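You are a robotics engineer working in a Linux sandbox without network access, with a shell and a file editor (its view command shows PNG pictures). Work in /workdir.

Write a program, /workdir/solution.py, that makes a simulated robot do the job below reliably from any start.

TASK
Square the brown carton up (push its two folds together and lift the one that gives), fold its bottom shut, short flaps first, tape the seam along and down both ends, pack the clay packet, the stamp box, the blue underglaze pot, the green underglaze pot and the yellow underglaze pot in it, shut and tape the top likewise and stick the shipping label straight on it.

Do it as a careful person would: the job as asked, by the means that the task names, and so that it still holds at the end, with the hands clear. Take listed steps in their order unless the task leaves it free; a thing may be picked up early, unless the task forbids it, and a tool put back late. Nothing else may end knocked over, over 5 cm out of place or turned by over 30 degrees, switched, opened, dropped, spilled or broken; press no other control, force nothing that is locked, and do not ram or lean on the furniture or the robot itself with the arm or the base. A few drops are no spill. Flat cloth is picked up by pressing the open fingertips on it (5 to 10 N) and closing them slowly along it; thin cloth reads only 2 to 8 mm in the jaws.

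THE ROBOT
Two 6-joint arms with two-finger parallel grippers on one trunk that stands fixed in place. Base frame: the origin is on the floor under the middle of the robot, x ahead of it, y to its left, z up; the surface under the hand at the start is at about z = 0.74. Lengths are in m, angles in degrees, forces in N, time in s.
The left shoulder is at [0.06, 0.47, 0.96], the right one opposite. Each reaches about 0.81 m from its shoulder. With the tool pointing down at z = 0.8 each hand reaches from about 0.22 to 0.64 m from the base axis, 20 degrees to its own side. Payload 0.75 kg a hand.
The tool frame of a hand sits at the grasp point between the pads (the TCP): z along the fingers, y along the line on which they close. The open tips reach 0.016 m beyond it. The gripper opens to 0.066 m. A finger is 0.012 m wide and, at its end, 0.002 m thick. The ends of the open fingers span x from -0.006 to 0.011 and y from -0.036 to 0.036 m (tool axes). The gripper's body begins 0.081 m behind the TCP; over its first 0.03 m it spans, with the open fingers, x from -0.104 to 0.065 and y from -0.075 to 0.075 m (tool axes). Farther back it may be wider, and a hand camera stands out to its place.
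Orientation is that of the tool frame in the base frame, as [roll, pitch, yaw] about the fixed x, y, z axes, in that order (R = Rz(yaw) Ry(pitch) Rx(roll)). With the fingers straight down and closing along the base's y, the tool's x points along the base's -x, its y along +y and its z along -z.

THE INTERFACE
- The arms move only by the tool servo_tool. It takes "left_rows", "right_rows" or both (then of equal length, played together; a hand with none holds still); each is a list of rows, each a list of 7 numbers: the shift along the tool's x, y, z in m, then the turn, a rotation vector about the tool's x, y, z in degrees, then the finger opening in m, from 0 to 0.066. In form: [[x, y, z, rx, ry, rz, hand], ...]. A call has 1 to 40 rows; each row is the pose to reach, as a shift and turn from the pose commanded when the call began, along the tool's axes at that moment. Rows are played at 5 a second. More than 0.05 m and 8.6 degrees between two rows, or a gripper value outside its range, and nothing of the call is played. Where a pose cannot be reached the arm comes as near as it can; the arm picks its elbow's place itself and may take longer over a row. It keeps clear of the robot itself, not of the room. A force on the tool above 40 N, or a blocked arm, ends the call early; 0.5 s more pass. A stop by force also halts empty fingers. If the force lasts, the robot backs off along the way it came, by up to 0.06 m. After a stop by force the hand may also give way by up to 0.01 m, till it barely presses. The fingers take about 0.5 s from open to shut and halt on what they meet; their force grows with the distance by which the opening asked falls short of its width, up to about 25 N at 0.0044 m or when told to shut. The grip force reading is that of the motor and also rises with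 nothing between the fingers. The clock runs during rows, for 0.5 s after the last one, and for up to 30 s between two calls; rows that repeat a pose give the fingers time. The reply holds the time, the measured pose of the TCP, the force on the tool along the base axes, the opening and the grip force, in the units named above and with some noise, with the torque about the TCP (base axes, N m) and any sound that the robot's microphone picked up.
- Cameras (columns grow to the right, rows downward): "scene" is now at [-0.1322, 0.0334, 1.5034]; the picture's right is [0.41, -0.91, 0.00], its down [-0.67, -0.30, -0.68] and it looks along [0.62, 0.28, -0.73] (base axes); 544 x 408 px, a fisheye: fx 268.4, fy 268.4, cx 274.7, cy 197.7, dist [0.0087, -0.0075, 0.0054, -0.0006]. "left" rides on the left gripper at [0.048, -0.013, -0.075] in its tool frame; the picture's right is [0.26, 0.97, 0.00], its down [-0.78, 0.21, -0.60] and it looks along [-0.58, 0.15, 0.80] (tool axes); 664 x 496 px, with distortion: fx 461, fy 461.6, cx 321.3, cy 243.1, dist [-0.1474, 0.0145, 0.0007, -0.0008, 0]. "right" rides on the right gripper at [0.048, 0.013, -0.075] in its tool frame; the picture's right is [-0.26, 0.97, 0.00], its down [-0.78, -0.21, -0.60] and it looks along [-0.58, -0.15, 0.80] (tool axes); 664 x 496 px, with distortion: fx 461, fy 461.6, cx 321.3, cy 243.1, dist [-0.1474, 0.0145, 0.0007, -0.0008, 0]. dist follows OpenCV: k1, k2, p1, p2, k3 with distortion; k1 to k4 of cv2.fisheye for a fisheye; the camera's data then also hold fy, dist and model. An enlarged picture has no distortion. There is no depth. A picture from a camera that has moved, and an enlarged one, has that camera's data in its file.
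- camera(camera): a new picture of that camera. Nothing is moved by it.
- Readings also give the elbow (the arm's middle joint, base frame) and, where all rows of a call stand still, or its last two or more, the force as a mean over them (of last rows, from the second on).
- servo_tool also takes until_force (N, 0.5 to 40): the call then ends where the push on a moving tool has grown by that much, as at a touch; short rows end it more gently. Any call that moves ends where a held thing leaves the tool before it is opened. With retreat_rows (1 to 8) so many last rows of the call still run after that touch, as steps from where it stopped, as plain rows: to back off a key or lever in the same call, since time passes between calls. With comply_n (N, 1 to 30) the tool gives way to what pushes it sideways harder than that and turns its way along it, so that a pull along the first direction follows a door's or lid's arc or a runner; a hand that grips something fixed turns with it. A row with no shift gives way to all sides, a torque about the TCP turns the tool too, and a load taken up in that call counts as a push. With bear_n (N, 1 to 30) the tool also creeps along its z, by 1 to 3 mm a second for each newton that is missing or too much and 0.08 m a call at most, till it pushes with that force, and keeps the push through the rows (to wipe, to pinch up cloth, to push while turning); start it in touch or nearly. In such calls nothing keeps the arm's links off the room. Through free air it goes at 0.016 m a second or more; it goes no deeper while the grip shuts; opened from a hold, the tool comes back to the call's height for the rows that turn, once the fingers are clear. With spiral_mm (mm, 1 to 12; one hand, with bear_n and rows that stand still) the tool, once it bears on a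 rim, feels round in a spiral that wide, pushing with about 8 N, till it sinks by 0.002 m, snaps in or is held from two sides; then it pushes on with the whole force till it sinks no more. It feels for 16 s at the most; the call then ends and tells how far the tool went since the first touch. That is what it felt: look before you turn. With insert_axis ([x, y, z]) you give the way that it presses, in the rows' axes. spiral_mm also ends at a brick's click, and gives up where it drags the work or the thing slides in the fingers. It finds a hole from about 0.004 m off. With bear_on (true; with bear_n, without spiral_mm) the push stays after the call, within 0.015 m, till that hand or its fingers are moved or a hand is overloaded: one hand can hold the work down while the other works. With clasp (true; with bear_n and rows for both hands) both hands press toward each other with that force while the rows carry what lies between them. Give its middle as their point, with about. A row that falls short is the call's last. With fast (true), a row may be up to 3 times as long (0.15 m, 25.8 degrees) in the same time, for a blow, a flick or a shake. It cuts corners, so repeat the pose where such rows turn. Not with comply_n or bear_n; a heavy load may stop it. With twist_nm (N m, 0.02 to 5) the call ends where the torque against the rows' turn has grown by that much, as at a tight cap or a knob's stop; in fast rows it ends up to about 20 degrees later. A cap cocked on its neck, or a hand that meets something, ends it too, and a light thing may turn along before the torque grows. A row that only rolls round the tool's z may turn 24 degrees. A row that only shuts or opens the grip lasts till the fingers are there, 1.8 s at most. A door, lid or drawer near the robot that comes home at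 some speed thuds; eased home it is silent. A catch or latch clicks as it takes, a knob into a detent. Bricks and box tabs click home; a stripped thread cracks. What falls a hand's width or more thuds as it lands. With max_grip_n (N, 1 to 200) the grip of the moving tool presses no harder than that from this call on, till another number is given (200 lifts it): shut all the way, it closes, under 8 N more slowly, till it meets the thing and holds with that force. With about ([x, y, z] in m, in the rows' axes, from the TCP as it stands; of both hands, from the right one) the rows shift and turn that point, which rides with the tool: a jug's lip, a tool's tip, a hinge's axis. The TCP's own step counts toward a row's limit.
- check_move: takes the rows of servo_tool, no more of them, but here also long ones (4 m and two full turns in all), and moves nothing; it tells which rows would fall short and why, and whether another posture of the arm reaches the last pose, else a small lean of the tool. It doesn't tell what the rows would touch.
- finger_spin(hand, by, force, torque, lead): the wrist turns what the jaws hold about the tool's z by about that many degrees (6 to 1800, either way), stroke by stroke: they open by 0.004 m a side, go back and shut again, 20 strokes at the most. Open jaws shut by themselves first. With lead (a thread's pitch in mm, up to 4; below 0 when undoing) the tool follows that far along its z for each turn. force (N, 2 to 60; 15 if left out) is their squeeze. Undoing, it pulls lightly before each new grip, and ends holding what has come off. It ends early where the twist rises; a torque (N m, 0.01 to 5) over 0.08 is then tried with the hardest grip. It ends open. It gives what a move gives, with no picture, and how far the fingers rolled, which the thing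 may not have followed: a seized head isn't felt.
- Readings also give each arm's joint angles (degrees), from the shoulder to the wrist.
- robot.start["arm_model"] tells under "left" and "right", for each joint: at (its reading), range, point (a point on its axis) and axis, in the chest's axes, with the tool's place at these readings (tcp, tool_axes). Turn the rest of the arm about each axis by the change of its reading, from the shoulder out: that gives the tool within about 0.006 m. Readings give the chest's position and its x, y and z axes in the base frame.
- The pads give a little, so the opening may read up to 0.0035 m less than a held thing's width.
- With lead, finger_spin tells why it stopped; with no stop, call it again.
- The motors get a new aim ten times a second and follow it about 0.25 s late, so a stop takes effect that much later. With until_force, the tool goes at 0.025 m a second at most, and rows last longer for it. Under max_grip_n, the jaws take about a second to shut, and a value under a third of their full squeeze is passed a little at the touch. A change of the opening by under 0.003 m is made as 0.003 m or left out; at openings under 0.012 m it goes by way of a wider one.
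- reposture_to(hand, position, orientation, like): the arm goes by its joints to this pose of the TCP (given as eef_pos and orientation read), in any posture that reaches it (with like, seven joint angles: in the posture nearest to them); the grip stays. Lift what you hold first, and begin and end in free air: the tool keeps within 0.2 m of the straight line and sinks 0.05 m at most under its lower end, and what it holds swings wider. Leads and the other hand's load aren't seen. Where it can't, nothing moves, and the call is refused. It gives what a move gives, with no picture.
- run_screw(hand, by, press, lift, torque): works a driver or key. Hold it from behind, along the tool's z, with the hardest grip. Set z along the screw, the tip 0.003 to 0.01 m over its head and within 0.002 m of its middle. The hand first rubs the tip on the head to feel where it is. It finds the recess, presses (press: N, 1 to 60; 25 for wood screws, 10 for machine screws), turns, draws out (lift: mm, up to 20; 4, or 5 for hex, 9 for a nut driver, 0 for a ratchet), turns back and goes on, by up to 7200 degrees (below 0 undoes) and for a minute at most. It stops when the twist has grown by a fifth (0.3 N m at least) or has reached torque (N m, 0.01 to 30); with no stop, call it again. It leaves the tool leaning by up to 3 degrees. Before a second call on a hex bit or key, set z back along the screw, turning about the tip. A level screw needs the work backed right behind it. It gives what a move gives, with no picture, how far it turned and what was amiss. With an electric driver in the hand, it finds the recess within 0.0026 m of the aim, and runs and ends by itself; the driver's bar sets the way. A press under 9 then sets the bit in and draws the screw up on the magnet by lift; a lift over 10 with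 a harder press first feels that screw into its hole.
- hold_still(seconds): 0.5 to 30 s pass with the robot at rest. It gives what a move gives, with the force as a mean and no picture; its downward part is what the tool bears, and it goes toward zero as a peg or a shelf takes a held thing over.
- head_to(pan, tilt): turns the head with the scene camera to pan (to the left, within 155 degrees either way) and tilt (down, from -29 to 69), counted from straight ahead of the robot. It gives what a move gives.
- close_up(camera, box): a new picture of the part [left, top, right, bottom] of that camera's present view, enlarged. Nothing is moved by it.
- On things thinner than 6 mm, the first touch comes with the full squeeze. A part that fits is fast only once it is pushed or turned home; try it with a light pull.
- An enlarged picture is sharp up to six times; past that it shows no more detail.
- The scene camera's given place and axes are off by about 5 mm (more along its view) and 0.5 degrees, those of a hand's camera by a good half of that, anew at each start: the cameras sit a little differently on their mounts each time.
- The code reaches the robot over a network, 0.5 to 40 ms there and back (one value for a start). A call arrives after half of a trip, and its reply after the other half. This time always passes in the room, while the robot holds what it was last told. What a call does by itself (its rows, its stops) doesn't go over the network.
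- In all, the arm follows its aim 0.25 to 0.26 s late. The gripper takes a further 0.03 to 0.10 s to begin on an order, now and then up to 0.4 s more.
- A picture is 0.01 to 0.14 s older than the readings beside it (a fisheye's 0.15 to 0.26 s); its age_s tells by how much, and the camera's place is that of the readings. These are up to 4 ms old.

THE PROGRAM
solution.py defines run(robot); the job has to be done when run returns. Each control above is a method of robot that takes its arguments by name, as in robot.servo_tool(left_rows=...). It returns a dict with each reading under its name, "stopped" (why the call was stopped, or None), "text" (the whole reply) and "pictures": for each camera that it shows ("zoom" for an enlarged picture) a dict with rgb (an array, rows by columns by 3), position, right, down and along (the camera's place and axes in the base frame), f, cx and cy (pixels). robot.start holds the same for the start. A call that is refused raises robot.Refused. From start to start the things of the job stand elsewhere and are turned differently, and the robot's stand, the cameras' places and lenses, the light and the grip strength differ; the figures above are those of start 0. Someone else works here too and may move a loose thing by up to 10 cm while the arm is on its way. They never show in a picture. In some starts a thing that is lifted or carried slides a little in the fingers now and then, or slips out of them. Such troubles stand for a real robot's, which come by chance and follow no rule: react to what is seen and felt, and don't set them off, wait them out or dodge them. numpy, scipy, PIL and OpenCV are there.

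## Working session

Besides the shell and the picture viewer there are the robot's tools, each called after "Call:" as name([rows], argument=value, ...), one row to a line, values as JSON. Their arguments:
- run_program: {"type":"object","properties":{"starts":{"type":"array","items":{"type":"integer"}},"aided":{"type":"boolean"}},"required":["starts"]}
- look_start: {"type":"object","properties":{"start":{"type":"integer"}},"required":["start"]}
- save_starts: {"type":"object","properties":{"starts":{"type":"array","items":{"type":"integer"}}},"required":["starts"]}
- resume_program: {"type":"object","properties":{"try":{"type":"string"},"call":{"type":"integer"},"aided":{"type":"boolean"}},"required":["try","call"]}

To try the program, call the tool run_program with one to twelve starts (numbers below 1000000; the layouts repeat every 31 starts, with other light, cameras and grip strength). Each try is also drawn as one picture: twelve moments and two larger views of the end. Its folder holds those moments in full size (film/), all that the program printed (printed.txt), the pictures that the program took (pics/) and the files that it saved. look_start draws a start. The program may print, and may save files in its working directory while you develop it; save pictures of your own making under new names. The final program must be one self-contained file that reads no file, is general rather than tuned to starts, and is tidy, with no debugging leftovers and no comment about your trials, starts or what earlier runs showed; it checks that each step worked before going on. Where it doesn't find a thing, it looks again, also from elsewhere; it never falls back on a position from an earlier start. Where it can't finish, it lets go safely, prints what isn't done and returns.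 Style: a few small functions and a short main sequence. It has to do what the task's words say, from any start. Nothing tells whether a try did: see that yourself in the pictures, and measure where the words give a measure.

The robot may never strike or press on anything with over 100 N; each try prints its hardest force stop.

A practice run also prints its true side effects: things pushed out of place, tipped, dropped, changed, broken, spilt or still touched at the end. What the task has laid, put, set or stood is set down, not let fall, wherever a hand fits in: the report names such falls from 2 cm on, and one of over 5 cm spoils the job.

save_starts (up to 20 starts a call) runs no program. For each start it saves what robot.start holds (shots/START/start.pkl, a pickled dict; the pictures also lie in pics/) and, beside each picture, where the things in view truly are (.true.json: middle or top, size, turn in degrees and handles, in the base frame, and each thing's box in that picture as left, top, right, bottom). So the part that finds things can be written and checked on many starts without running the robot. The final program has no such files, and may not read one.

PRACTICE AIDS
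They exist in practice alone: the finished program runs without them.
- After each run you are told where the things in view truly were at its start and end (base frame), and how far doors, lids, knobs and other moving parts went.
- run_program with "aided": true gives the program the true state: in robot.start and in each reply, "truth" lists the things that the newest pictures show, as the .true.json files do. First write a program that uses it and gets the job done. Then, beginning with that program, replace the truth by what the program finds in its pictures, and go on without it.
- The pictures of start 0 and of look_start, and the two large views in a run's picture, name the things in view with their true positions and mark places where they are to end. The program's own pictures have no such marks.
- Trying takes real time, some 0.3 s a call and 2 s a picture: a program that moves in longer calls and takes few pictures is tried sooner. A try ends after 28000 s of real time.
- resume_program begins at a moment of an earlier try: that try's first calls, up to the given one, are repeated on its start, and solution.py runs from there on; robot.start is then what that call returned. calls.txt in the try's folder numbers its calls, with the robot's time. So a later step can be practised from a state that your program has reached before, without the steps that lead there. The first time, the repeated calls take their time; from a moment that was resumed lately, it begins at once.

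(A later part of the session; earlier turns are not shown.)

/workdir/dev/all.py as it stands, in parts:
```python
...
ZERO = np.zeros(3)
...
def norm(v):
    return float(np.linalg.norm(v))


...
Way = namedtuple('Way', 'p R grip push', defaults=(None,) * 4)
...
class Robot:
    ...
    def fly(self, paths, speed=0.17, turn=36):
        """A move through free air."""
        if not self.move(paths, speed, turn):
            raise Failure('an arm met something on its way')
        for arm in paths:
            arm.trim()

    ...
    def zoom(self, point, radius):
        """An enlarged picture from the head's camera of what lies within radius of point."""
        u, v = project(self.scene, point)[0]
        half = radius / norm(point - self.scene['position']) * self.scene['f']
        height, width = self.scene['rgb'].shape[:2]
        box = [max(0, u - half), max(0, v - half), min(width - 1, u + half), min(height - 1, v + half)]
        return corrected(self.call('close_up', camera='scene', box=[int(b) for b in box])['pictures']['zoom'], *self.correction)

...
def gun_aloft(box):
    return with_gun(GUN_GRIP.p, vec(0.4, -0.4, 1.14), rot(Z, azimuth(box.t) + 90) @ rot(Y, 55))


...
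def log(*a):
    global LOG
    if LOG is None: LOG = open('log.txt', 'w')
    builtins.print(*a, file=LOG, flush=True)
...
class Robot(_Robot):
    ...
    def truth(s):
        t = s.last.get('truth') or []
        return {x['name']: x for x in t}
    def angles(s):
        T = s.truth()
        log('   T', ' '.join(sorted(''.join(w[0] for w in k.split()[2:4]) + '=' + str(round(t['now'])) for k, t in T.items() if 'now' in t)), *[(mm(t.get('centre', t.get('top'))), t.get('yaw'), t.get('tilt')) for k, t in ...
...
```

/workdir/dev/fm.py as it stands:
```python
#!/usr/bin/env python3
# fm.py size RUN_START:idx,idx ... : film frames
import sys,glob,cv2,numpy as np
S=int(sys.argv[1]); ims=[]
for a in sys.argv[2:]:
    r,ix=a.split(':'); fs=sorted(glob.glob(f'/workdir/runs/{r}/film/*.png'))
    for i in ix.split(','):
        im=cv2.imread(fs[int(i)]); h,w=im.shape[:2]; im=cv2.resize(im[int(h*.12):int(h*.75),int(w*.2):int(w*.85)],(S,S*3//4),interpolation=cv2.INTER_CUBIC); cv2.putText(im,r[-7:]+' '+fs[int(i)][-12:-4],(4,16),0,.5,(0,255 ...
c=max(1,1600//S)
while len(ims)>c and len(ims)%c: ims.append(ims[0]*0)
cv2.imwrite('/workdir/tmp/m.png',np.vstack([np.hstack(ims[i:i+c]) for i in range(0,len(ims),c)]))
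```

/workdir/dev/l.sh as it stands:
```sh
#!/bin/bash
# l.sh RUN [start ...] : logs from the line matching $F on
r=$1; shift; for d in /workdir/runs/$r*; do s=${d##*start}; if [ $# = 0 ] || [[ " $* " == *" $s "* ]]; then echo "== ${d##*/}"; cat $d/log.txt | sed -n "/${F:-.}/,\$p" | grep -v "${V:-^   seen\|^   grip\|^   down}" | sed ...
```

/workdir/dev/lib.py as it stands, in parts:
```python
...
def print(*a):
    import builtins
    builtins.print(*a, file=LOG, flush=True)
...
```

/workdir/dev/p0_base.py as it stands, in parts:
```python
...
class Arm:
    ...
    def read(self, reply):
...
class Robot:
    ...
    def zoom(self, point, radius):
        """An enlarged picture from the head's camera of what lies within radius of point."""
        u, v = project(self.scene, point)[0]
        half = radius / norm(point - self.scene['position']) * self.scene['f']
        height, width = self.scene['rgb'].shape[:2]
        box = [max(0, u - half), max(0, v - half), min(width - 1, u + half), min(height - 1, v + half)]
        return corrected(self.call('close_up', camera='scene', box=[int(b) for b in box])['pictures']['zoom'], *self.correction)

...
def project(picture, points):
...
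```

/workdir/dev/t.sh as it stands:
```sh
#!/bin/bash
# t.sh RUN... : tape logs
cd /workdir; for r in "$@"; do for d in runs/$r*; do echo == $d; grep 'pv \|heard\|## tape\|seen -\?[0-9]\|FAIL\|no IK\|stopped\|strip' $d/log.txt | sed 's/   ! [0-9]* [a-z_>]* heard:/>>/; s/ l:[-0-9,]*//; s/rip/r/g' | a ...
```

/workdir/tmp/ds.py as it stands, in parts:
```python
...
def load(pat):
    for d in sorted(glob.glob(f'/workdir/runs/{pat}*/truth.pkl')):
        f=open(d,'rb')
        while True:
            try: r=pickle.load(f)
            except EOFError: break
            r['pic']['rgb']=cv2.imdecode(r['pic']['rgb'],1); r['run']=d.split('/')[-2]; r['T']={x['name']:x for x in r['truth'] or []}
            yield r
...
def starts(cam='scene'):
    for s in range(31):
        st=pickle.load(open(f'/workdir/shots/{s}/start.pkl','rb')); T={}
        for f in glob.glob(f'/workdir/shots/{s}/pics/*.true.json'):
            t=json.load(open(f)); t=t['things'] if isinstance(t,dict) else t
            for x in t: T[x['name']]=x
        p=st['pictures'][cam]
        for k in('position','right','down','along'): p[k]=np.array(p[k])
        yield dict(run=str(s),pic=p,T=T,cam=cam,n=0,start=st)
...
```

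```bash
cd /workdir; dev/t.sh 105_start2 | awk 'NR>1' | sed -n 1,75p | cut -c1-125
```

```text
   ! 30 clear_the_table>shift>set_down stopped in row 3 (left hand): the force on the tool changed by as much as was asked; t
   ! 42 clear_the_table>shift>set_down stopped in row 2 (left hand): the force on the tool changed by as much as was asked; t
   ! 43 clear_the_table>shift>set_down stopped in row 3 (left hand): the force on the tool changed by as much as was asked; t
   ! 44 clear_the_table>shift>set_down stopped in row 3 (left hand): the force on the tool changed by as much as was asked; t
   ! 68 clear_the_table>shift>set_down stopped in row 3 (left hand): the force on the tool changed by as much as was asked; t
188 seen -95,-9,43 held -11,2,-12 1,1,1
190 seen -106,21,49 held -13,6,-5 1,3,1
-155,40 115 pv 2 0 true -158,1,38 be 115 ln 0 f 4,-6,-6
-150,-42 134 pv 2 0 true -150,1,-47 be 134 ln 0 f 2,-1,-2
-126,-42 134 pv 2 0 true -127,-1,-52 be 135 ln 0 f -7,6,-6 >> r
-125,-32 134,9 pv 2 -8 true -126,-2,-49 be 129 ln -1 f -9,1,-6 >> r
-125,2 130,8 pv 3 -9 true -126,1,-18 be 124 ln -1 f -7,0,-8
-125,8 124,1 pv 4 -5 true -125,4,-7 be 122 ln 1 f -3,3,-5
-120,34 116 pv 6 -2 true -124,14,22 be 115 ln 4 f 0,1,-8
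-92,28 108 pv 7 -2 true -95,14,25 be 107 ln 5 f -3,6,-2 >> r
-92,12 103,1,9 pv 5 0 true -99,7,11 be 103 ln 4 f -3,4,7
201 seen -95,9,12 miss 0,4,-1 >> r
-55,12 94,1,9 pv 7 0 true -55,4,11 be 95 ln 4 f -2,5,4
203 seen -54,4,12 miss 0,6,3 >> r, r
-15,12 84,1,9 pv 8 1 true -7,8,11 be 85 ln 6 f -2,-4,2
205 seen -5,6,12 miss 0,10,7 >> r
25,12 74,1,9 pv 9 0 true 38,7,11 be 75 ln 8 f -3,-3,3
208 seen 37,5,12 miss 0,14,9 >> r
60,12 67,1,9 pv 8 0 true 76,0,10 be 68 ln 8 f -4,-3,5
210 seen 73,3,12 miss 7,16,10 >> r
85,12 63,1,9 pv 8 0 true 100,-4,9 be 64 ln 8 f -4,-3,4
212 seen 97,-3,12 miss 17,16,11
102,12 61,1,8 pv 8 0 true 106,-5,9 be 62 ln 8 f -4,-3,4
108,14 60,0,1 pv 8 0 true 100,-7,11 be 60 ln 7 f -4,-4,-6
118,24 50 pv 7 0 true 115,-10,21 be 51 ln 7 f -5,-6,-7
124,22 30 pv 7 1 true 123,-11,14 be 31 ln 8 f -8,-5,-6
137,10 28 pv 8 1 true 133,-9,3 be 29 ln 9 f -8,-5,-6
137,-14 24 pv 8 1 true 134,-8,-22 be 26 ln 9 f -4,-2,-3
126,-16 23 pv 8 1 true 125,-8,-31 be 24 ln 9 f 11,6,-5 >> snap, r
126,-20 23,-6 pv 7 4 true 122,-12,-34 be 26 ln 7 f 12,4,-5 >> r
126,-45 23,-6 pv 6 5 true 120,-13,-54 be 26 ln 7 f 6,0,-2 >> snap
126,-45 45,-5 pv 6 7 true 121,-15,-62 be 50 ln 5 f 10,5,-5
126,-45 60,-4 pv 4 8 true 132,-19,-54 be 66 ln 4 f 9,5,-1
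170,-40 60 pv 4 8 true 187,-26,-54 be 67 ln 3 f -5,-5,-5
170,70 75 pv 7 5 true 174,-13,55 be 79 ln 5 f 1,1,-7
   str ['r'] False ['snap', 'r', 'r'] 0.006
254 seen -94,-10,52 held -9,2,-10 1,-1,0
256 seen -102,16,49 held -12,11,-5 0,1,0
-155,40 115 pv 2 0 true -164,9,33 be 114 ln 2 f 5,-5,-6
-150,-42 134 pv 1 0 true -154,8,-52 be 134 ln 1 f 3,-2,-3
-126,-42 134 pv 1 0 true -130,7,-59 be 134 ln 1 f -6,6,-6 >> r
-125,-32 134,9 pv 1 -8 true -126,7,-53 be 128 ln 0 f -11,5,-5 >> r
-125,2 130,8 pv 1 -9 true -125,8,-24 be 124 ln 0 f -5,0,-8
-125,8 124,1 pv 4 -3 true -127,17,-10 be 122 ln 3 f -5,7,-4
-120,34 116 pv 5 -2 true -131,18,19 be 114 ln 5 f -1,1,-7
-92,28 108 pv 7 -1 true -99,24,16 be 107 ln 7 f -5,7,-2
-92,12 103,1,9 pv 5 3 true -98,20,11 be 105 ln 6 f -4,5,10
267 seen -94,23,12 miss -1,13,-4 >> snap, r
-55,12 94,1,9 pv 7 3 true -52,6,12 be 96 ln 7 f -2,5,5
269 seen -50,8,12 miss -1,16,-1 >> r, r
-15,12 84,1,9 pv 7 4 true -4,1,11 be 87 ln 8 f -1,-1,1
271 seen -2,3,12 miss -1,18,2 >> r, r
25,12 74,1,9 pv 8 1 true 28,4,11 be 74 ln 9 f -3,-3,4
274 seen 30,5,12 miss -1,22,5 >> r
60,12 67,1,9 pv 8 1 true 64,0,11 be 66 ln 10 f -3,-4,4
276 seen 63,1,12 miss 0,26,7
85,12 63,1,9 pv 8 0 true 98,-6,10 be 63 ln 11 f -4,-3,4
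278 seen 95,-7,12 miss 8,23,8 >> r
102,12 61,1,8 pv 8 0 true 105,-6,10 be 61 ln 10 f -3,-3,3
108,14 60,0,1 pv 8 0 true 100,-7,12 be 59 ln 10 f -4,-6,-6
118,24 50 pv 9 1 true 114,-9,24 be 50 ln 11 f -5,-5,-6
124,22 30 pv 8 1 true 121,-12,22 be 30 ln 10 f -8,-6,-6
137,10 28 pv 8 1 true 134,-11,12 be 28 ln 11 f -9,-5,-4
137,-14 24 pv 8 0 true 135,-10,-9 be 24 ln 11 f -1,0,-1
126,-16 23 pv 9 1 true 127,-10,-20 be 23 ln 11 f 8,4,-4 >> r
126,-20 23,-6 pv 8 5 true 126,-12,-27 be 25 ln 11 f 12,4,-5 >> r
126,-45 23,-6 pv 7 6 true 126,-16,-49 be 27 ln 9 f 5,0,-2 >> snap
126,-45 45,-5 pv 6 9 true 126,-16,-59 be 50 ln 8 f 11,5,-4
126,-45 60,-4 pv 4 9 true 135,-22,-50 be 66 ln 6 f 9,5,0
```

```bash
cd /workdir; for d in runs/10[0-6]*; do grep -h '^-[0-9]*,-\?[0-9]* [0-9,]* pv \|^   str\|seen .* held' $d/log.txt 2>/dev/null | sed 's/ l:.*//' | awk -v d=${d##*/} '/held/{h=$3} /^-150,/{printf "\n%s seen %s |",d,h} /^(-150|-126,-42|-125,-32|-125,2|-125,8|-120,34|-92,28|-92,12)/{printf " %s", $7} /^-92,12/{printf " ln%s",$11} /str/{printf " %s",$0}'; done | cut -c1-200
```

```text
101_start5 seen -107,4,47 | -152,-3,-38 -126,-2,-7
102_start22 seen -107,8,50 | -152,-2,-52 -126,3,-17
103_start22 seen -106,6,50 | -151,5,-53 -126,2,-59 -125,8,-53 -126,4,-24 -126,6,-16 -124,12,17 -95,14,16
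104_start22 seen -106,5,50 | -153,-1,-53 -127,-1,-57 -126,1,-51 -125,-2,-20 -126,6,-11 -127,6,19 -98,8,16 -93,3,13 ln3    strip ['rip'] False ['rip', 'rip'] 0.008    strip ok True
105_start0 seen -106,23,49 | -154,9,-43 -130,9,-52 -124,11,-49 -124,8,-15 -134,12,-12 -137,7,14 -107,6,13 -93,-3,11 ln-1    strip ['rip'] False ['rip', 'rip'] 0.009
105_start2 seen -106,21,49 | -150,1,-47 -127,-1,-52 -126,-2,-49 -126,1,-18 -125,4,-7 -124,14,22 -95,14,25 -99,7,11 ln4    strip ['rip'] False ['snap', 'rip', 'rip'] 0.006
105_start2 seen -102,16,49 | -154,8,-52 -130,7,-59 -126,7,-53 -125,8,-24 -127,17,-10 -131,18,19 -99,24,16 -98,20,11 ln6    strip ['rip'] True ['rip', 'rip'] 0.018
105_start2 seen -105,16,50 | -152,2,-48 -130,3,-59 -127,1,-60 -127,2,-25 -129,12,-14 -129,18,16 -97,17,18 -101,15,11 ln4    strip ['rip'] False [] 0.009
105_start7 seen -108,14,51 | -152,14,-40 -127,10,-46 -124,11,-40 -125,11,-11 -121,10,3 -124,9,24 -97,6,21 -95,3,10 ln0    strip ['rip'] False ['rip'] 0.004
106_start0 seen -108,24,52 | -153,7,-39 -129,6,-40 -124,7,-46 -124,6,-12 -129,8,-6 -133,5,20 -105,3,16 -96,-3,12 ln-1    strip ['rip'] False ['rip'] 0.012
106_start0 seen -107,6,49 | -154,-6,-48 -130,-8,-55 -125,-5,-54 -127,-6,-21 -131,-6,-14 -140,-6,12 -112,-7,12 -113,-13,11 ln-2    strip ['rip'] False ['rip'] 0.01
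106_start21 seen -105,9,51 | -154,13,-41 -129,14,-46 -125,15,-40 -125,12,-7 -129,12,-5 -125,20,26 -95,19,21 -88,8,11 ln1    strip ['rip'] False ['rip'] 0.007
106_start21 seen -103,3,49 | -157,1,-42 -130,2,-45 -126,7,-36 -124,7,-8 -124,10,2 -127,8,26 -100,5,20 -96,1,12 ln1    strip ['rip'] False ['rip', 'rip'] 0.007
```

```bash
cd /workdir; cat > tmp/rd.py <<'E'
import sys,pickle,glob,re,numpy as np
from scipy.spatial.transform import Rotation as Ro
for d in sorted(glob.glob('runs/'+sys.argv[1]+'*')):
    S={}; f=open(d+'/state.pkl','rb')
    while 1:
        try: s=pickle.load(f); S[s['n']]=s
        except Exception: break
    for l in open(d+'/log.txt'):
        m=re.match(r'(\d+) seen (\S+) held (\S+) (\S+)',l)
        if not m: continue
        n=int(m[1]); out=''
        for k in ([n] if n in S else [])+([n+1] if 0 else []):
            a=S[k]['right']; box=S[k]['bench']['box']; A=np.column_stack([box[1],box[2],[0,0,1]]); gp,gR=a['goal'][:2]
            e=(a['p']-gp)@A; r=(a['R']-gR)@a['lever']@A
            out+=' e%s rot%s rv%s q%s gq%s'%((e*1000).round().astype(int),(r*1000).round().astype(int),Ro.from_matrix(gR.T@a['R']).as_rotvec(degrees=True).round(1),a['q'].round().astype(int),(a['q']-a['goal_q']).round(1))
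        print(d[5:],l.strip(),out)
E
python3 tmp/rd.py 10[56] | cut -c1-210
```

```text
105_start0 185 seen -98,19,56 held -1,0,-15 -3,11,-1  e[ 1 -2 -3] rot[ 0 -3  0] rv[-0.1  0.9 -0.1] q[ 14  13  74  44  54 -32] gq[ -1.2 -10.2  19.7  11.6 -14.6 -12.8]
105_start0 187 seen -106,23,49 held -4,2,-8 -2,13,-1  e[0 1 0] rot[0 2 0] rv[ 0.1 -0.5  0.4] q[ 16  23  55  32  68 -19] gq[ 0.9 -0.6  2.2  0.  -4.1  1.3]
105_start2 188 seen -95,-9,43 held -11,2,-12 1,1,1  e[ 2  0 -5] rot[-1 -3  0] rv[ 0.1  0.8 -0.3] q[ 17   2  88  44  49 -32] gq[ 2.  -3.8  5.4 -1.5 -2.8  0.7]
105_start2 190 seen -106,21,49 held -13,6,-5 1,3,1  e[ 0  1 -1] rot[0 0 0] rv[-0.  -0.2 -0.1] q[ 15   6  82  45  52 -33] gq[ 1.3 -0.2  1.7  1.6 -4.1 -1.4]
105_start2 254 seen -94,-10,52 held -9,2,-10 1,-1,0  e[ 1 -1  0] rot[ 0 -2  0] rv[-0.1  0.6 -0.3] q[ 15   3  87  44  50 -32] gq[ 1.7 -3.   2.5 -2.9 -0.   2.8]
105_start2 256 seen -102,16,49 held -12,11,-5 0,1,0  e[-1  0 -2] rot[0 0 0] rv[0.2 0.1 0. ] q[ 14   6  84  47  50 -35] gq[ 1.3 -0.4  1.4  1.1 -2.7 -0.6]
105_start2 319 seen -92,-6,50 held -6,1,-12 0,2,0  e[ 4 -3 -5] rot[-1 -3  0] rv[ 0.3  1.  -0.2] q[32 20 63 14 42  7] gq[ 2.3 -4.5  7.8 -1.8 -5.1  1.8]
105_start2 321 seen -105,16,50 held -8,8,-7 -1,4,0  e[-2  1  0] rot[0 1 0] rv[ 0.2 -0.1 -0. ] q[29 25 55 15 47  6] gq[ 0.8  0.7 -0.1 -0.8 -2.1  0.8]
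105_start7 166 seen -95,28,48 held -13,-1,-9 -3,11,-1  e[ 0 -2 -2] rot[-1 -3 -1] rv[ 0.4  0.8 -0.1] q[ 15   3  86  45  52 -34] gq[ -0.7  -8.2  17.2  12.3 -14.4 -12.5]
105_start7 168 seen -108,14,51 held -13,0,-6 -1,12,-2  e[-1  0  0] rot[1 1 1] rv[-0.  -0.2  0.6] q[ 15  11  69  33  67 -22] gq[ 0.7 -0.2  0.4 -1.  -1.8  3. ]
106_start0 180 seen -99,21,56 held -2,1,-16 -3,12,-1  e[ 1 -1 -3] rot[-1 -3 -1] rv[ 0.5  0.9 -0. ] q[ 14  23  59  45  64 -34] gq[ -1.  -11.3  22.7   9.6 -14.5 -12.4]
106_start0 182 seen -108,24,52 held -3,1,-7 -2,14,-1  e[-1  0  0] rot[2 2 1] rv[-0.4 -0.5  0.5] q[ 14  34  36  36  78 -21] gq[ 0.6  0.7 -0.2  0.5 -2.6  1.6]
106_start0 437 seen -89,27,63 held -3,0,-10 -4,14,-3  e[ 2  1 -1] rot[-1 -2 -1] rv[ 0.   0.6 -0.4] q[ 13  19  79  54  52 -49] gq[ -1.8  -8.1  18.4  19.  -13.3 -17.7]
106_start0 439 seen -107,6,49 held -4,1,-8 -4,15,-3  e[ 1  1 -1] rot[1 1 1] rv[-0.3 -0.1  0.5] q[ 15  27  61  35  65 -31] gq[ 0.  -0.3  1.6  1.7 -2.  -1.5]
106_start21 202 seen -104,-1,57 held 5,0,-17 -11,7,0  e[ 1  0 -5] rot[-1 -3  0] rv[ 0.1  1.  -0.3] q[ 14  13  74  49  62 -40] gq[ -3.7  -4.8   9.9  14.8  -2.3 -19. ]
106_start21 204 seen -105,9,51 held 3,2,-12 -3,5,0  e[-1  1  0] rot[1 1 1] rv[-0.1 -0.1  0.6] q[ 17  18  63  34  64 -21] gq[ 2.5  0.4 -2.3 -7.9 -0.7 11.6]
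106_start21 443 seen -104,12,65 held 7,-1,-12 -3,10,0  e[ 2 -2 -1] rot[-1 -2 -1] rv[ 0.3  0.7 -0.2] q[ 13  10  92  56  52 -54] gq[ -1.8  -6.1  10.9  13.3  -6.5 -14.3]
106_start21 445 seen -103,3,49 held 4,0,-6 -4,10,-1  e[ 0  1 -1] rot[1 1 1] rv[-0.3 -0.1  0.4] q[ 14  16  81  44  58 -40] gq[ 0.4  1.4 -1.2  0.7  0.7  0.7]
```

```bash
cd /workdir; cat > tmp/dj.py <<'E'
# things whose true place jumped between two pictures with no hand near
import sys,pickle,glob,numpy as np
for d in sorted(glob.glob('runs/*')):
    if int(d[5:8])<int(sys.argv[1]): continue
    try: f=open(d+'/truth.pkl','rb')
    except: continue
    S={}
    try:
        g=open(d+'/state.pkl','rb')
        while 1: s=pickle.load(g); S[s['n']]=np.array([s['left']['p'],s['right']['p']])
    except Exception: pass
    last={}; out=[]
    while 1:
        try: r=pickle.load(f)
        except Exception: break
        for t in r['truth'] or []:
            n=t['name']
            if not(n in('brown carton','red tape gun','clay packet','stamp box','shipping label','label feeder') or 'underglaze' in n): continue
            c=np.array(t['centre'])
            if n in last:
                c0,k,y0=last[n]
                if np.linalg.norm(c-c0)>.015:
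                    P=np.array([S[i] for i in range(k,r['n']+1) if i in S]).reshape(-1,3)
                    near=min(np.linalg.norm(P-c0,axis=1).min(),np.linalg.norm(P-c,axis=1).min()) if len(P) else 9
                    if near>(.17 if 'carton' in n else .1 if 'gun' in n else .035): out.append(f"{n.split()[0 if 'gun' not in n else 2]} {k}-{r['n']} d{((c-c0)*1000).round().astype(int)} y{round(t['yaw']-y0)} near{near:.2f}")
            last[n]=(c,r['n'],t['yaw'])
    if out: print(d[5:],' | '.join(out)[:260])
E
python3 tmp/dj.py 60
```

```text
068_start21 yellow 23-35 d[ 38 -40   0] y-1 near0.05 | yellow 35-40 d[ 21 -22   0] y0 near0.08
069_start3 clay 23-35 d[41  7  0] y-5 near0.05 | clay 35-40 d[42  7  0] y-2 near0.06
069_start7 blue 10-22 d[ 3 33  0] y-2 near0.05
071_start12 yellow 47-59 d[-52 -16   0] y4 near0.05 | yellow 59-64 d[-28  -8   0] y-2 near0.06
071_start21 clay 143-151 d[-1 21  0] y-1 near0.18 | stamp 143-151 d[ -5 117   0] y-4 near0.04 | yellow 143-151 d[-5 67  0] y6 near0.12
071_start3 stamp 126-131 d[-5 17  0] y20 near0.17 | blue 126-131 d[-1 30  0] y0 near0.09 | clay 131-138 d[-1 17  0] y-1 near0.07 | clay 144-151 d[ 1 25 -9] y1 near0.06 | clay 152-157 d[  1 -13  10] y0 near0.04 | clay 157-164 d[  1  27 -10] y0 near0.06 | clay 170-177 d[ 3
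071_start7 clay 124-132 d[-3 16  0] y4 near0.11 | stamp 124-132 d[-2 21  0] y2 near0.04 | blue 138-145 d[-15  55   0] y24 near0.06 | green 138-145 d[-4 63  0] y0 near0.07
076_start10 brown 155-157 d[13  8  1] y6 near0.20
076_start21 brown 138-147 d[ 62 -75   0] y22 near0.20
077_start21 blue 45-57 d[30 51  0] y-5 near0.06
078_start12 green 35-47 d[-40 -23   0] y1 near0.06
078_start5 stamp 35-47 d[-55  24   0] y0 near0.06 | stamp 47-52 d[-37  15   0] y0 near0.07
099_start7 stamp 265-276 d[ -1 -28   1] y1 near0.09 | clay 280-291 d[ 8 25 -1] y-4 near0.08
100_start20 stamp 299-310 d[ -3 -25   0] y1 near0.09 | clay 314-325 d[12 24  0] y-5 near0.08 | clay 358-367 d[ -42 -164    0] y46 near0.14 | stamp 358-367 d[  69 -124    0] y46 near0.14 | blue 358-367 d[  44 -180    0] y47 near0.12 | green 358-367 d[   3 -151    0] y47 ne
100_start22 stamp 271-282 d[  0 -26   0] y0 near0.10 | clay 286-297 d[ 0 26  0] y2 near0.08 | clay 330-339 d[ -28 -171    0] y44 near0.13 | stamp 330-339 d[  78 -125    0] y45 near0.14 | blue 330-339 d[  57 -181    0] y44 near0.12 | green 330-339 d[  16 -153    0] y44 nea
100_start5 stamp 281-292 d[ -3 -23   2] y-1 near0.08 | clay 296-307 d[ 9 19  0] y-1 near0.09 | clay 342-351 d[  -2 -172    1] y46 near0.13 | stamp 342-351 d[ 101 -130    0] y47 near0.14 | blue 342-351 d[  86 -190    0] y48 near0.13 | green 342-351 d[  38 -156    0] y47 n
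103_start22 shipping 443-448 d[-38  -1 114] y-1 near0.06 | shipping 448-450 d[-157 -285  -18] y-57 near0.06 | shipping 452-454 d[  0   1 -22] y0 near0.05
104_start22 shipping 448-451 d[-194 -279   88] y-56 near0.05 | shipping 451-453 d[17 -6  3] y-1 near0.06 | shipping 453-455 d[ -4  11 -50] y0 near0.06
105_start0 clay 360-369 d[ -29 -149   84] y-50 near0.06 | stamp 360-369 d[-31 -94  39] y-51 near0.08 | blue 360-369 d[ -35 -173    0] y53 near0.12 | green 360-369 d[ -44 -162  -42] y64 near0.11 | yellow 360-369 d[  -9 -132  -35] y85 near0.08
105_start2 brown 276-278 d[-13   7   6] y0 near0.27
105_start7 stamp 278-289 d[ -4 -33   1] y0 near0.09 | clay 293-304 d[ 8 26  0] y0 near0.08 | clay 339-348 d[  14 -129    0] y45 near0.14 | stamp 339-348 d[ 125 -103    0] y44 near0.14 | blue 339-348 d[  94 -143    0] y44 near0.14 | green 339-348 d[  62 -125    0] y43 nea
106_start0 stamp 320-331 d[ -1 -31   1] y0 near0.09 | clay 335-348 d[12 21  0] y-4 near0.05 | clay 381-390 d[ -47 -164    0] y47 near0.14 | stamp 381-390 d[  73 -120    0] y47 near0.14 | blue 381-390 d[  25 -121    0] y-313 near0.13 | green 381-390 d[  19 -156    0] y47 
106_start12 blue 8-11 d[ 29 -47   0] y0 near0.06
106_start21 stamp 328-339 d[  3 -30   2] y0 near0.10 | clay 343-354 d[ 4 34 -1] y-4 near0.04 | clay 387-396 d[ -64 -153    0] y47 near0.13 | stamp 387-396 d[  61 -102    0] y48 near0.14 | blue 387-396 d[   9 -104    0] y47 near0.12 | green 387-396 d[   6 -141    0] y47 ne
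```

```bash
cd /workdir; sed -n 286,306p runs/105_start2/calls.txt | cut -c1-160; grep -n "^   str" -A8 runs/105_start2/log.txt | sed -n 10,22p | cut -c1-200; python3 - <<'E'
import pickle,numpy as np
f=open('/workdir/runs/105_start2/state.pkl','rb')
while 1:
    try: s=pickle.load(f)
    except Exception: break
    if 286<=s['n']<=304:
        b=s['bench']['box']; A=np.column_stack([b[1],b[2],[0,0,1]]); L=s['left']; R=s['right']
        print(s['n'],'L',((L['p']+L['R'][:,2]*.016-b[0])@A*1000).round(),L['force'],round(L['width'],4),'R',((R['p']+R['R']@R['lever']-b[0])@A*1000).round(),R['force'])
E
```

```text
286 580.4 s servo_tool
287 581.3 s servo_tool
288 582.3 s servo_tool
289 583.5 s servo_tool
290 585.8 s servo_tool
291 587.5 s servo_tool
292 588.7 s servo_tool
293 590.6 s servo_tool
294 593.5 s servo_tool
295 596.8 s servo_tool
296 603.9 s servo_tool
297 604.8 s servo_tool
298 607.3 s servo_tool
299 612.5 s servo_tool
300 614.7 s servo_tool
301 616.0 s servo_tool
302 617.4 s servo_tool
303 623.3 s servo_tool
304 623.3 s close_up
305 628.5 s servo_tool
306 629.8 s servo_tool
--
179:   strip ['rip'] True ['rip', 'rip'] 0.018
180-   score 0.101 91,89,70,87
181-304 box 478,50,927 121 skew -2 err -2,3 -1,0 91,89,70,87 lb=94
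182-   score 0.106 90,91,84,87
183-308 box 480,48,927 122 skew -3 err -2,2 0,0 90,91,84,87 bb=90 fb=90 lb=94 rb=97
184-   gun 581,-571,769 10 -98,-18,0 0
185-   gun score 0.73
186-319 seen -92,-6,50 held -6,1,-12 0,2,0
187-   gun score 0.73
--
252:   strip ['rip'] False [] 0.009
253-   ! no IK 360 right 0 367,155,1185 d 0.671 seal>tape>put_gun_back>fly
286 L [-29.  31.  -7.] [-0.4 -0.7 15.8] 0.0 R [126. -29. -18.] [ 0.6 -1.4 -1. ]
287 L [-29.  31.  -7.] [ 1.6  0.3 15.1] 0.0 R [117. -30. -28.] [-1.9  8.8 -4.2]
288 L [-29.  31.  -7.] [ 1.3 -0.1 14.6] 0.0 R [109. -29. -23.] [-4.9 12.1 -5.3]
289 L [-29.  31.  -7.] [ 0.6 -1.2 14. ] 0.0 R [105. -30. -40.] [-3.1  3.4 -1.6]
290 L [-29.  31.  -7.] [ 0.  -0.1 15.3] 0.0 R [ 96. -27. -48.] [-3.1 11.8 -4.4]
291 L [-29.  31.  -7.] [ 0.4  0.  14.4] 0.0 R [102. -28. -44.] [-2.6 10.1 -0.1]
292 L [-29.  31.  -7.] [ 0.7 -0.5 15.8] 0.0 R [156. -33. -46.] [ 0.3 -6.1 -5.8]
293 L [-29.  31.  -7.] [ 0.8  0.6 15.2] 0.0 R [163. -31.  59.] [ 0.2  0.7 -6.9]
294 L [ 76. 136. 101.] [ 5.9 -4.3 -0.6] 0.0 R [163. -31.  60.] [-0.2  0.2 -6.9]
295 L [ 76. 135. 102.] [ 6.  -4.  -0.8] 0.0 R [-186. -309.   54.] [-5.8 -0.2 -8.7]
296 L [ 77. 135. 103.] [ 4.4 -3.1  1. ] 0.0 R [-538.  -77.  -74.] [-12.4   3.   -8. ]
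297 L [ 77. 135. 103.] [ 5.  -2.8 -1.3] 0.0 R [-571. -108.  -90.] [-12.6   1.5  -7.8]
298 L [ 77. 135. 103.] [ 3.2 -2.4 -0.6] 0.0 R [-461. -203.  -51.] [ 6.  -1.8 -0.9]
299 L [ 77. 135. 104.] [ 3.9 -2.1 -1.2] 0.0 R [-473. -183. -163.] [-8.2  0.7  1.8]
300 L [ 78. 135. 104.] [ 2.9 -1.6  0.2] 0.0 R [-473. -183. -163.] [ 2.7 -0.6 -0.2]
301 L [ 78. 135. 104.] [ 2.2 -1.4 -0.7] 0.0 R [-474. -181.  -30.] [ 0.6 -0.4 -2.1]
302 L [ 78. 135. 104.] [ 3.  -1.6 -0.3] 0.0 R [-472. -180.   97.] [-1.5 -0.9 -3.1]
303 L [464. 302. 136.] [ 3.7 -1.1  2.5] 0.066 R [-206. -316.  159.] [ 4.1 -0.7  2. ]
304 L [453.  44. 136.] [ 3.7 -1.1  2.5] 0.066 R [-347. -411.  159.] [ 4.1 -0.7  2. ]
```

```bash
cd /workdir; cat dev/b.sh; cat > dev/e24.py <<'E'
def main(b):
    b.quiet=False; L,R=b.arms
    def show():
        b.zoom(b.bench.box.top,.3); b.angles()
    show()
    p=L.goal.p
    b.fly({L:[Way(push=ZERO),Way(p+Z*.03),Way(p+Z*.1+Y*.15)]}); show()
    b.fly({R:gun_aloft(b.bench.box)}); show()
E
dev/b.sh e24 105_start2:293
```

```text
#!/bin/bash
# b.sh NAME [RUN:CALL ...]   (the state that matches the resumed readings is picked)
cd /workdir; n=$1; shift; cat dev/p?_*.py dev/dbg.py > dev/all.py; cat dev/all.py dev/$n.py > solution.py
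if [ -n "$1" ]; then python3 - "$@" <<'PY'
import sys,glob,pickle
out=[]
for a in sys.argv[1:]:
    r,c=a.split(':'); d=sorted(glob.glob(f'/workdir/runs/{r}*'))[0]
    f=open(d+'/state.pkl','rb'); st=[]
    while True:
        try: st.append(pickle.load(f))
        except EOFError: break
    out.append([x for x in st if x['n']==int(c)][-1]); print(d,c,out[-1]['mem'].get('step'))
open('/workdir/solution.py','a').write(f'\nRESUME = {pickle.dumps(out)!r}\n')
PY
fi
python3 -m py_compile solution.py
/workdir/runs/105_start2 293 long
```

Call:
resume_program(try="105_start2", call=293, aided=true)

```text
start 2: the program ran to its end; ended at 597 s after 5 calls; force stops 0; side effects: carton back bottom is still touched; tape gun is still touched; picture: runs/107_start2/film.png
truly, at the start (base frame, m): brown carton middle [0.48, -0.156, 0.742], turned -82.0 degrees; clay packet middle [0.501, 0.221, 0.759], turned 177.0 degrees; brown carton inside top [0.431, -0.163, 0.818], turned -82.0 degrees; stamp box middle [0.509, 0.056, 0.756], turned -89.0 degrees; blue underglaze pot middle [0.349, 0.126, 0.763], turned -142.0 degrees; green underglaze pot middle [0.418, 0.014, 0.763], turned -58.0 degrees; yellow underglaze pot middle [0.426, 0.182, 0.763], turned 85.0 degrees; shipping label middle [0.616, 0.2, 0.815], turned -93.0 degrees; brown carton left bottom flap middle [0.387, -0.134, 0.748], turned to 0.0 degrees (shut 90.0, open 0.0); brown carton front bottom flap middle [0.388, -0.169, 0.742], turned to 0.0 degrees (shut 90.0, open 0.0); brown carton back bottom flap middle [0.408, -0.317, 0.751], turned to 0.0 degrees (shut 90.0, open 0.0); brown carton left wall middle [0.476, -0.121, 0.748], turned to 2.0 degrees (shut 90.0, open 0.0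); brown carton back wall middle [0.501, -0.304, 0.751], turned to 178.0 degrees (shut 90.0, open 0.0); brown carton left top flap middle [0.565, -0.109, 0.748], turned to 0.0 degrees (shut 90.0, open 0.0); brown carton front top flap middle [0.573, -0.143, 0.742], turned to 0.0 degrees (shut 90.0, open 0.0); brown carton back top flap middle [0.594, -0.292, 0.751], turned to 0.0 degrees (shut 90.0, open 0.0)
truly, at the end (base frame, m): brown carton middle [0.367, 0.014, 0.937], turned -48.0 degrees; clay packet middle [0.423, 0.538, 0.784], turned -93.0 degrees; brown carton inside top [0.396, 0.062, 1.01], turned -48.0 degrees; stamp box middle [0.423, 0.456, 0.756], turned -92.0 degrees; blue underglaze pot middle [0.278, 0.54, 0.763], turned -141.0 degrees; green underglaze pot middle [0.28, 0.452, 0.763], turned -57.0 degrees; yellow underglaze pot middle [0.337, 0.54, 0.763], turned 86.0 degrees; shipping label middle [0.616, 0.2, 0.815], turned -93.0 degrees; brown carton back bottom flap middle [0.423, 0.083, 1.03], turned to 90.5 degrees (shut 90.0, open 0.0); brown carton back wall middle [0.469, 0.115, 0.993], turned to 92.3 degrees (shut 90.0, open 0.0); brown carton right bottom flap middle [0.449, 0.007, 1.024], turned to 97.6 degrees (shut 90.0, open 0.0); red tape gun middle [0.384, -0.435, 1.09], turned -142.0 degrees; brown carton front bottom flap middle [0.369, 0.035, 1.001], turned to 90.4 degrees (shut 90.0, open 0.0); brown carton left bottom flap middle [0.349, 0.112, 0.993], turned to 94.8 degrees (shut 90.0, open 0.0); brown carton right wall middle [0.491, -0.017, 0.989], turned to 87.7 degrees (shut 90.0, open 0.0); brown carton left wall middle [0.345, 0.146, 0.941], turned to 87.7 degrees (shut 90.0, open 0.0)
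truly, parts that move: brown carton left bottom flap turns from 90 (shut) to 0 (open) degrees: 0 at the start, -1.4 to 156.9 on the way, 94.8 at the end; brown carton front bottom flap turns from 90 (shut) to 0 (open) degrees: 0 at the start, -29.2 to 90.6 on the way, 90.4 at the end; brown carton back bottom flap turns from 90 (shut) to 0 (open) degrees: 0 at the start, -35.8 to 90.5 on the way, 90.5 at the end; brown carton left wall turns from 90 (shut) to 0 (open) degrees: 2 at the start, 2 to 135 on the way, 87.7 at the end; brown carton back wall turns from 90 (shut) to 0 (open) degrees: 178 at the start, 45 to 178 on the way, 92.3 at the end; brown carton left top flap turns from 90 (shut) to 0 (open) degrees: 0 at the start, 0 to 0 on the way, 0 at the end; brown carton front top flap turns from 90 (shut) to 0 (open) degrees: 0 at the start, 0 to 3.9 on the way, 0.9 at the end; brown carton back top flap turns from 90 (shut) to 0 (open) degrees: 0 at the start, -0.4 to 3 on the way, 0 at the end
```

```bash
cd /workdir; python3 dev/m.py 107 3 440 zoom; cat runs/107*/log.txt | cut -c1-200; for d in runs/10[4-6]*; do python3 - $d <<'E'
import pickle,numpy as np,sys
f=open(sys.argv[1]+'/state.pkl','rb'); o=[]; was=0
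while 1:
    try: s=pickle.load(f)
    except Exception: break
    L=s['left']; on=L['goal'][3][2]<-14
    if on:
        b=s['bench']['box']; A=np.column_stack([b[1],b[2],[0,0,1]])
        if not was: o.append([])
        o[-1].append(tuple(((L['p']+L['R'][:,2]*.016-b[0])@A*1000).round().astype(int).tolist()))
    was=on
if o: print(sys.argv[1][5:],[(x[0],x[-1]) for x in o])
E
done
```

```text
/workdir/runs/107_start2 3
   T bb=90 bt=0 bw=92 fb=90 ft=2 lb=95 lw=88 ('330,-147,871', -45.0, 90) ('385,-92,921', -45.0, None)
295 L p436,72,1040 e5,4,-5 r0,0,0 f6,-4,0 w0 q34,22,74,42,66,21 |
   T bb=90 bt=0 bw=92 fb=90 ft=1 lb=95 lw=88 ('368,14,938', -48.0, 69) ('397,61,1010', -48.0, None)
297 R p400,-399,1140 e0,1,0 r0,0,0 f-4,-1,-7 w22 q5,-12,90,12,86,-38 |
   T bb=90 bw=92 fb=90 lb=95 lw=88 rb=98 rw=88 ('367,14,937', -48.0, 69) ('396,62,1010', -48.0, None)
104_start22 [((-26, 29, 8), (-29, 29, 7))]
105_start0 [((-32, 32, 3), (-33, 32, 2))]
105_start2 [((-29, 36, -6), (-31, 35, -6)), ((-29, 31, -6), (-29, 31, -7)), ((-28, 32, -7), (-28, 36, -8))]
105_start7 [((-31, 30, 9), (-32, 30, 9))]
106_start0 [((-30, 29, 3), (-31, 30, 3)), ((-26, 27, 4), (-27, 27, 4))]
106_start21 [((-29, 29, -1), (-31, 29, -1)), ((-26, 25, 2), (-28, 25, 2))]
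```

View /workdir/tmp/m.png

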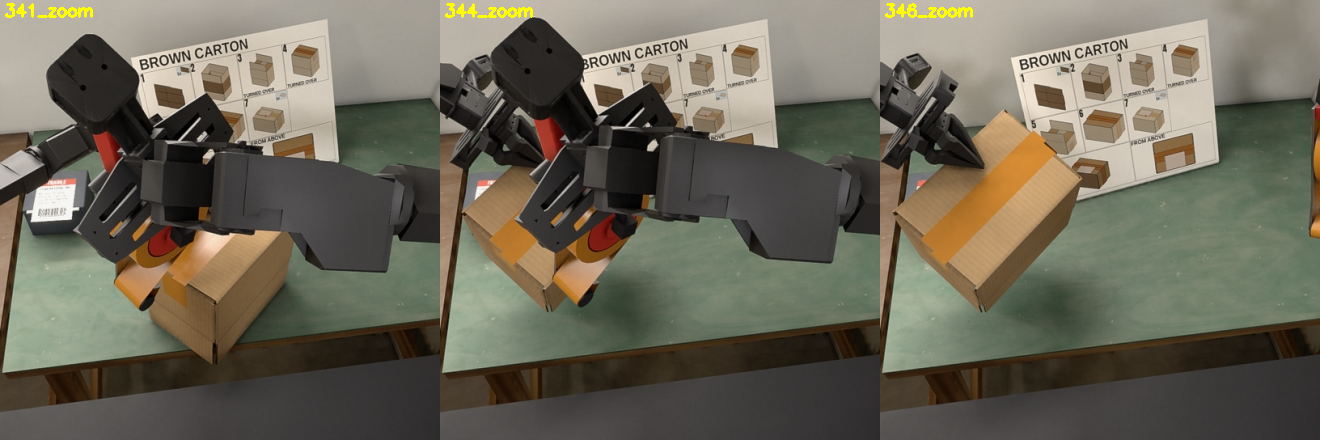

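```bash
cd /workdir; V=xxx N=32 W=150 dev/l.sh 106 2 | head -34;  V=xxx N=22 W=150 dev/l.sh 105 2 | head -24; python3 dev/fm.py 440 106_start2:1,2,5 105_start2:1
```

```text
== 106_start2
## clear 8
   seen blue pot (-90, 0, 0) ('-4,-5,0', 0, (0.8))
   grip blue pot 0.0393
   ! 17 clear_the_table>shift>fly stopped in row 5 (left hand): the held thing left the tool
17 L p274,540,796 e0,0,0 r0,0,0 f1,-1,2 w10 |
   seen yellow pot (-90, 0, 0) ('-1,-3,0', 0, (0.83))
   grip yellow pot 0.0395
   down L p365,540,777 e0,-1,1 r0,0,0 f1,-2,4 w40 |
   seen clay packet (0, 0, 0) None
   seen clay packet (0, 0, 0) None
   seen clay packet (0, 0, 0) None
   seen clay packet (0, 0, 0) ('3,8,0', 4, (0.4))
   grip clay packet 0.052
   down L p384,449,769 e-1,-1,0 r0,0,1 f0,0,3 w52 |
   seen green pot (-90, 0, 0) ('-2,-6,0', 0, (0.71))
   grip green pot 0.0405
   down L p465,450,780 e0,0,4 r0,0,0 f-5,0,9 w40 |
   seen stamp box (0, -15, 0) ('0,-6,0', 3, (0.56))
   grip stamp box 0.049
   ! 95 clear_the_table>shift>set_down stopped in row 3 (left hand): the force on the tool changed by as much as was asked
95 L p373,362,773 e0,0,0 r0,0,0 f1,1,1 w49 |
   down L p373,362,773 e0,0,0 r0,0,0 f1,1,1 w49 |
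## open 97
100 flat 110,-101,0 -81
107 flat 10,-1,0 -77
114 flat 8,-3,0 -77
121 flat 8,-3,0 -77
128 flat 9,-2,0 -77
FAILURE the flat carton cannot be slid into place [('main', 1907), ('open_carton', 956), ('bring_flat_in', 879)]
== 105_start2
## clear 8
   seen blue pot (-90, 0, 0) ('-4,-6,0', 0, (0.8))
   grip blue pot 0.0393
   down L p276,541,778 e1,1,2 r0,0,0 f-2,-1,13 w39 |
   seen yellow pot (-90, 0, 0) ('-1,-4,0', 0, (0.83))
   grip yellow pot 0.0398
   ! 30 clear_the_table>shift>set_down stopped in row 3 (left hand): the force on the tool changed by as much as was asked
30 L p336,540,779 e0,0,0 r0,0,0 f0,0,4 w40 |
   down L p336,540,779 e0,0,0 r0,0,0 f0,0,4 w40 |
   seen clay packet (0, 0, 0) ('2,6,0', 5, (0.4))
   grip clay packet 0.052
   ! 42 clear_the_table>shift>set_down stopped in row 2 (left hand): the force on the tool changed by as much as was asked
42 L p414,539,789 e0,0,0 r0,0,0 f0,0,-2 w52 |
   ! 43 clear_the_table>shift>set_down stopped in row 3 (left hand): the force on the tool changed by as much as was asked
43 L p415,539,788 e0,0,0 r0,0,0 f1,0,1 w52 |
   ! 44 clear_the_table>shift>set_down stopped in row 3 (left hand): the force on the tool changed by as much as was asked
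44 L p417,539,787 e0,0,0 r0,0,0 f0,-1,-1 w52 |
   down L p417,539,787 e0,0,0 r0,0,0 f0,-1,-1 w52 |
   seen green pot (-90, 0, 0) ('-4,-7,0', 0, (0.72))
   grip green pot 0.0387
   down L p275,452,776 e0,2,0 r0,0,0 f0,1,7 w39 |
   seen stamp box (0, -15, 0) ('2,-7,0', 4, (0.59))
```

View /workdir/tmp/m.png

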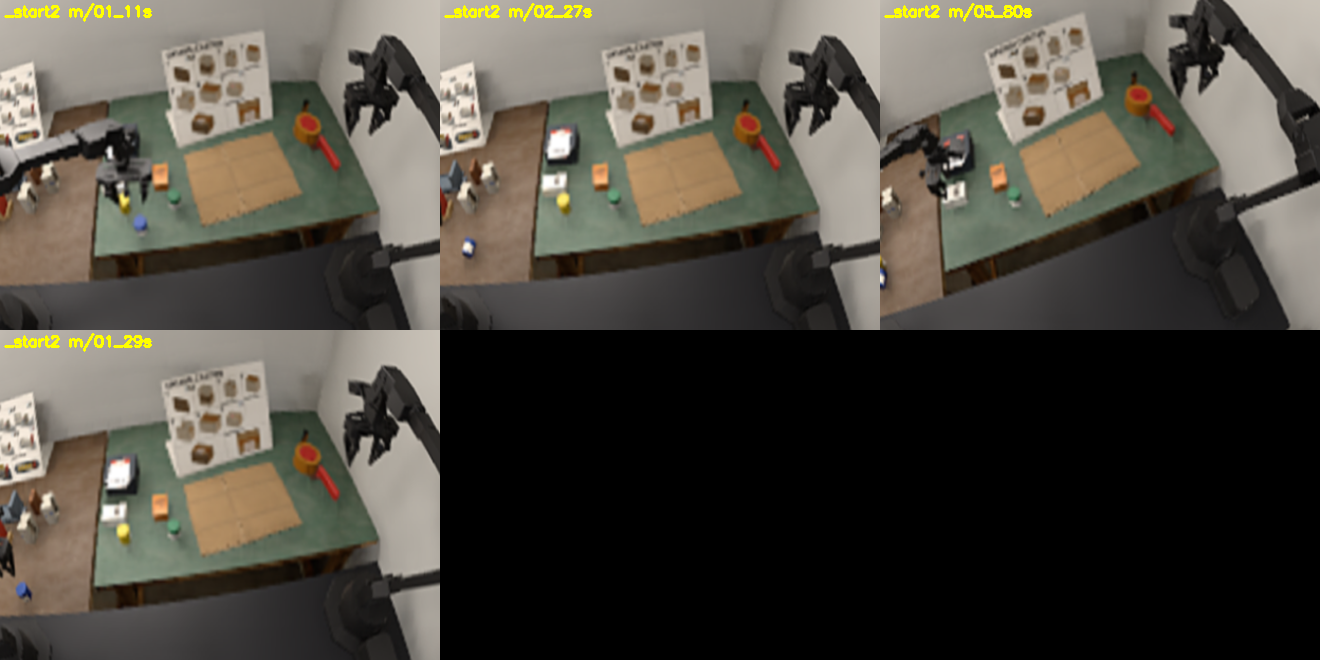

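```bash
cd /workdir; python3 - <<'E'
import sys; sys.path.insert(0,'dev')
import pickle,cv2,numpy as np,glob
import importlib.util
exec(open('dev/p0_base.py').read())
def top(pic,x0=.15,x1=.7,y0=.2,y1=.75,z=.75,n=330):
    xs,ys=np.linspace(x1,x0,n),np.linspace(y1,y0,n)
    P=np.stack(np.broadcast_arrays(xs[:,None],ys[None],z),-1).reshape(-1,3)
    uv=project(pic,P).reshape(n,n,2).astype(np.float32)
    im=cv2.remap(pic['rgb'],uv[...,0],uv[...,1],cv2.INTER_CUBIC)[...,::-1].copy()
    for x in np.arange(.2,.7,.1):
        for y in (.36,.45,.54): cv2.circle(im,(int((y1-y)/(y1-y0)*n),int((x1-x)/(x1-x0)*n)),2,(0,255,255),-1)
    return im
ims=[]
for s in (2,0,7,10,12,20,21,5):
    st=pickle.load(open(f'shots/{s}/start.pkl','rb')); p=st['pictures']['scene']; p=dict(p,position=np.array(p['position']))
    im=top(p); cv2.putText(im,str(s),(5,20),0,.7,(0,255,255),2); ims.append(im)
cv2.imwrite('tmp/m.png',np.vstack([np.hstack(ims[:4]),np.hstack(ims[4:])]))
f=open('runs/105_start2/state.pkl','rb')
for i in range(20): s=pickle.load(f)
print(s['bench']['near'],s['bench']['left'])
E
```

```text
0.2920000000000001 0.2880000000000007
```

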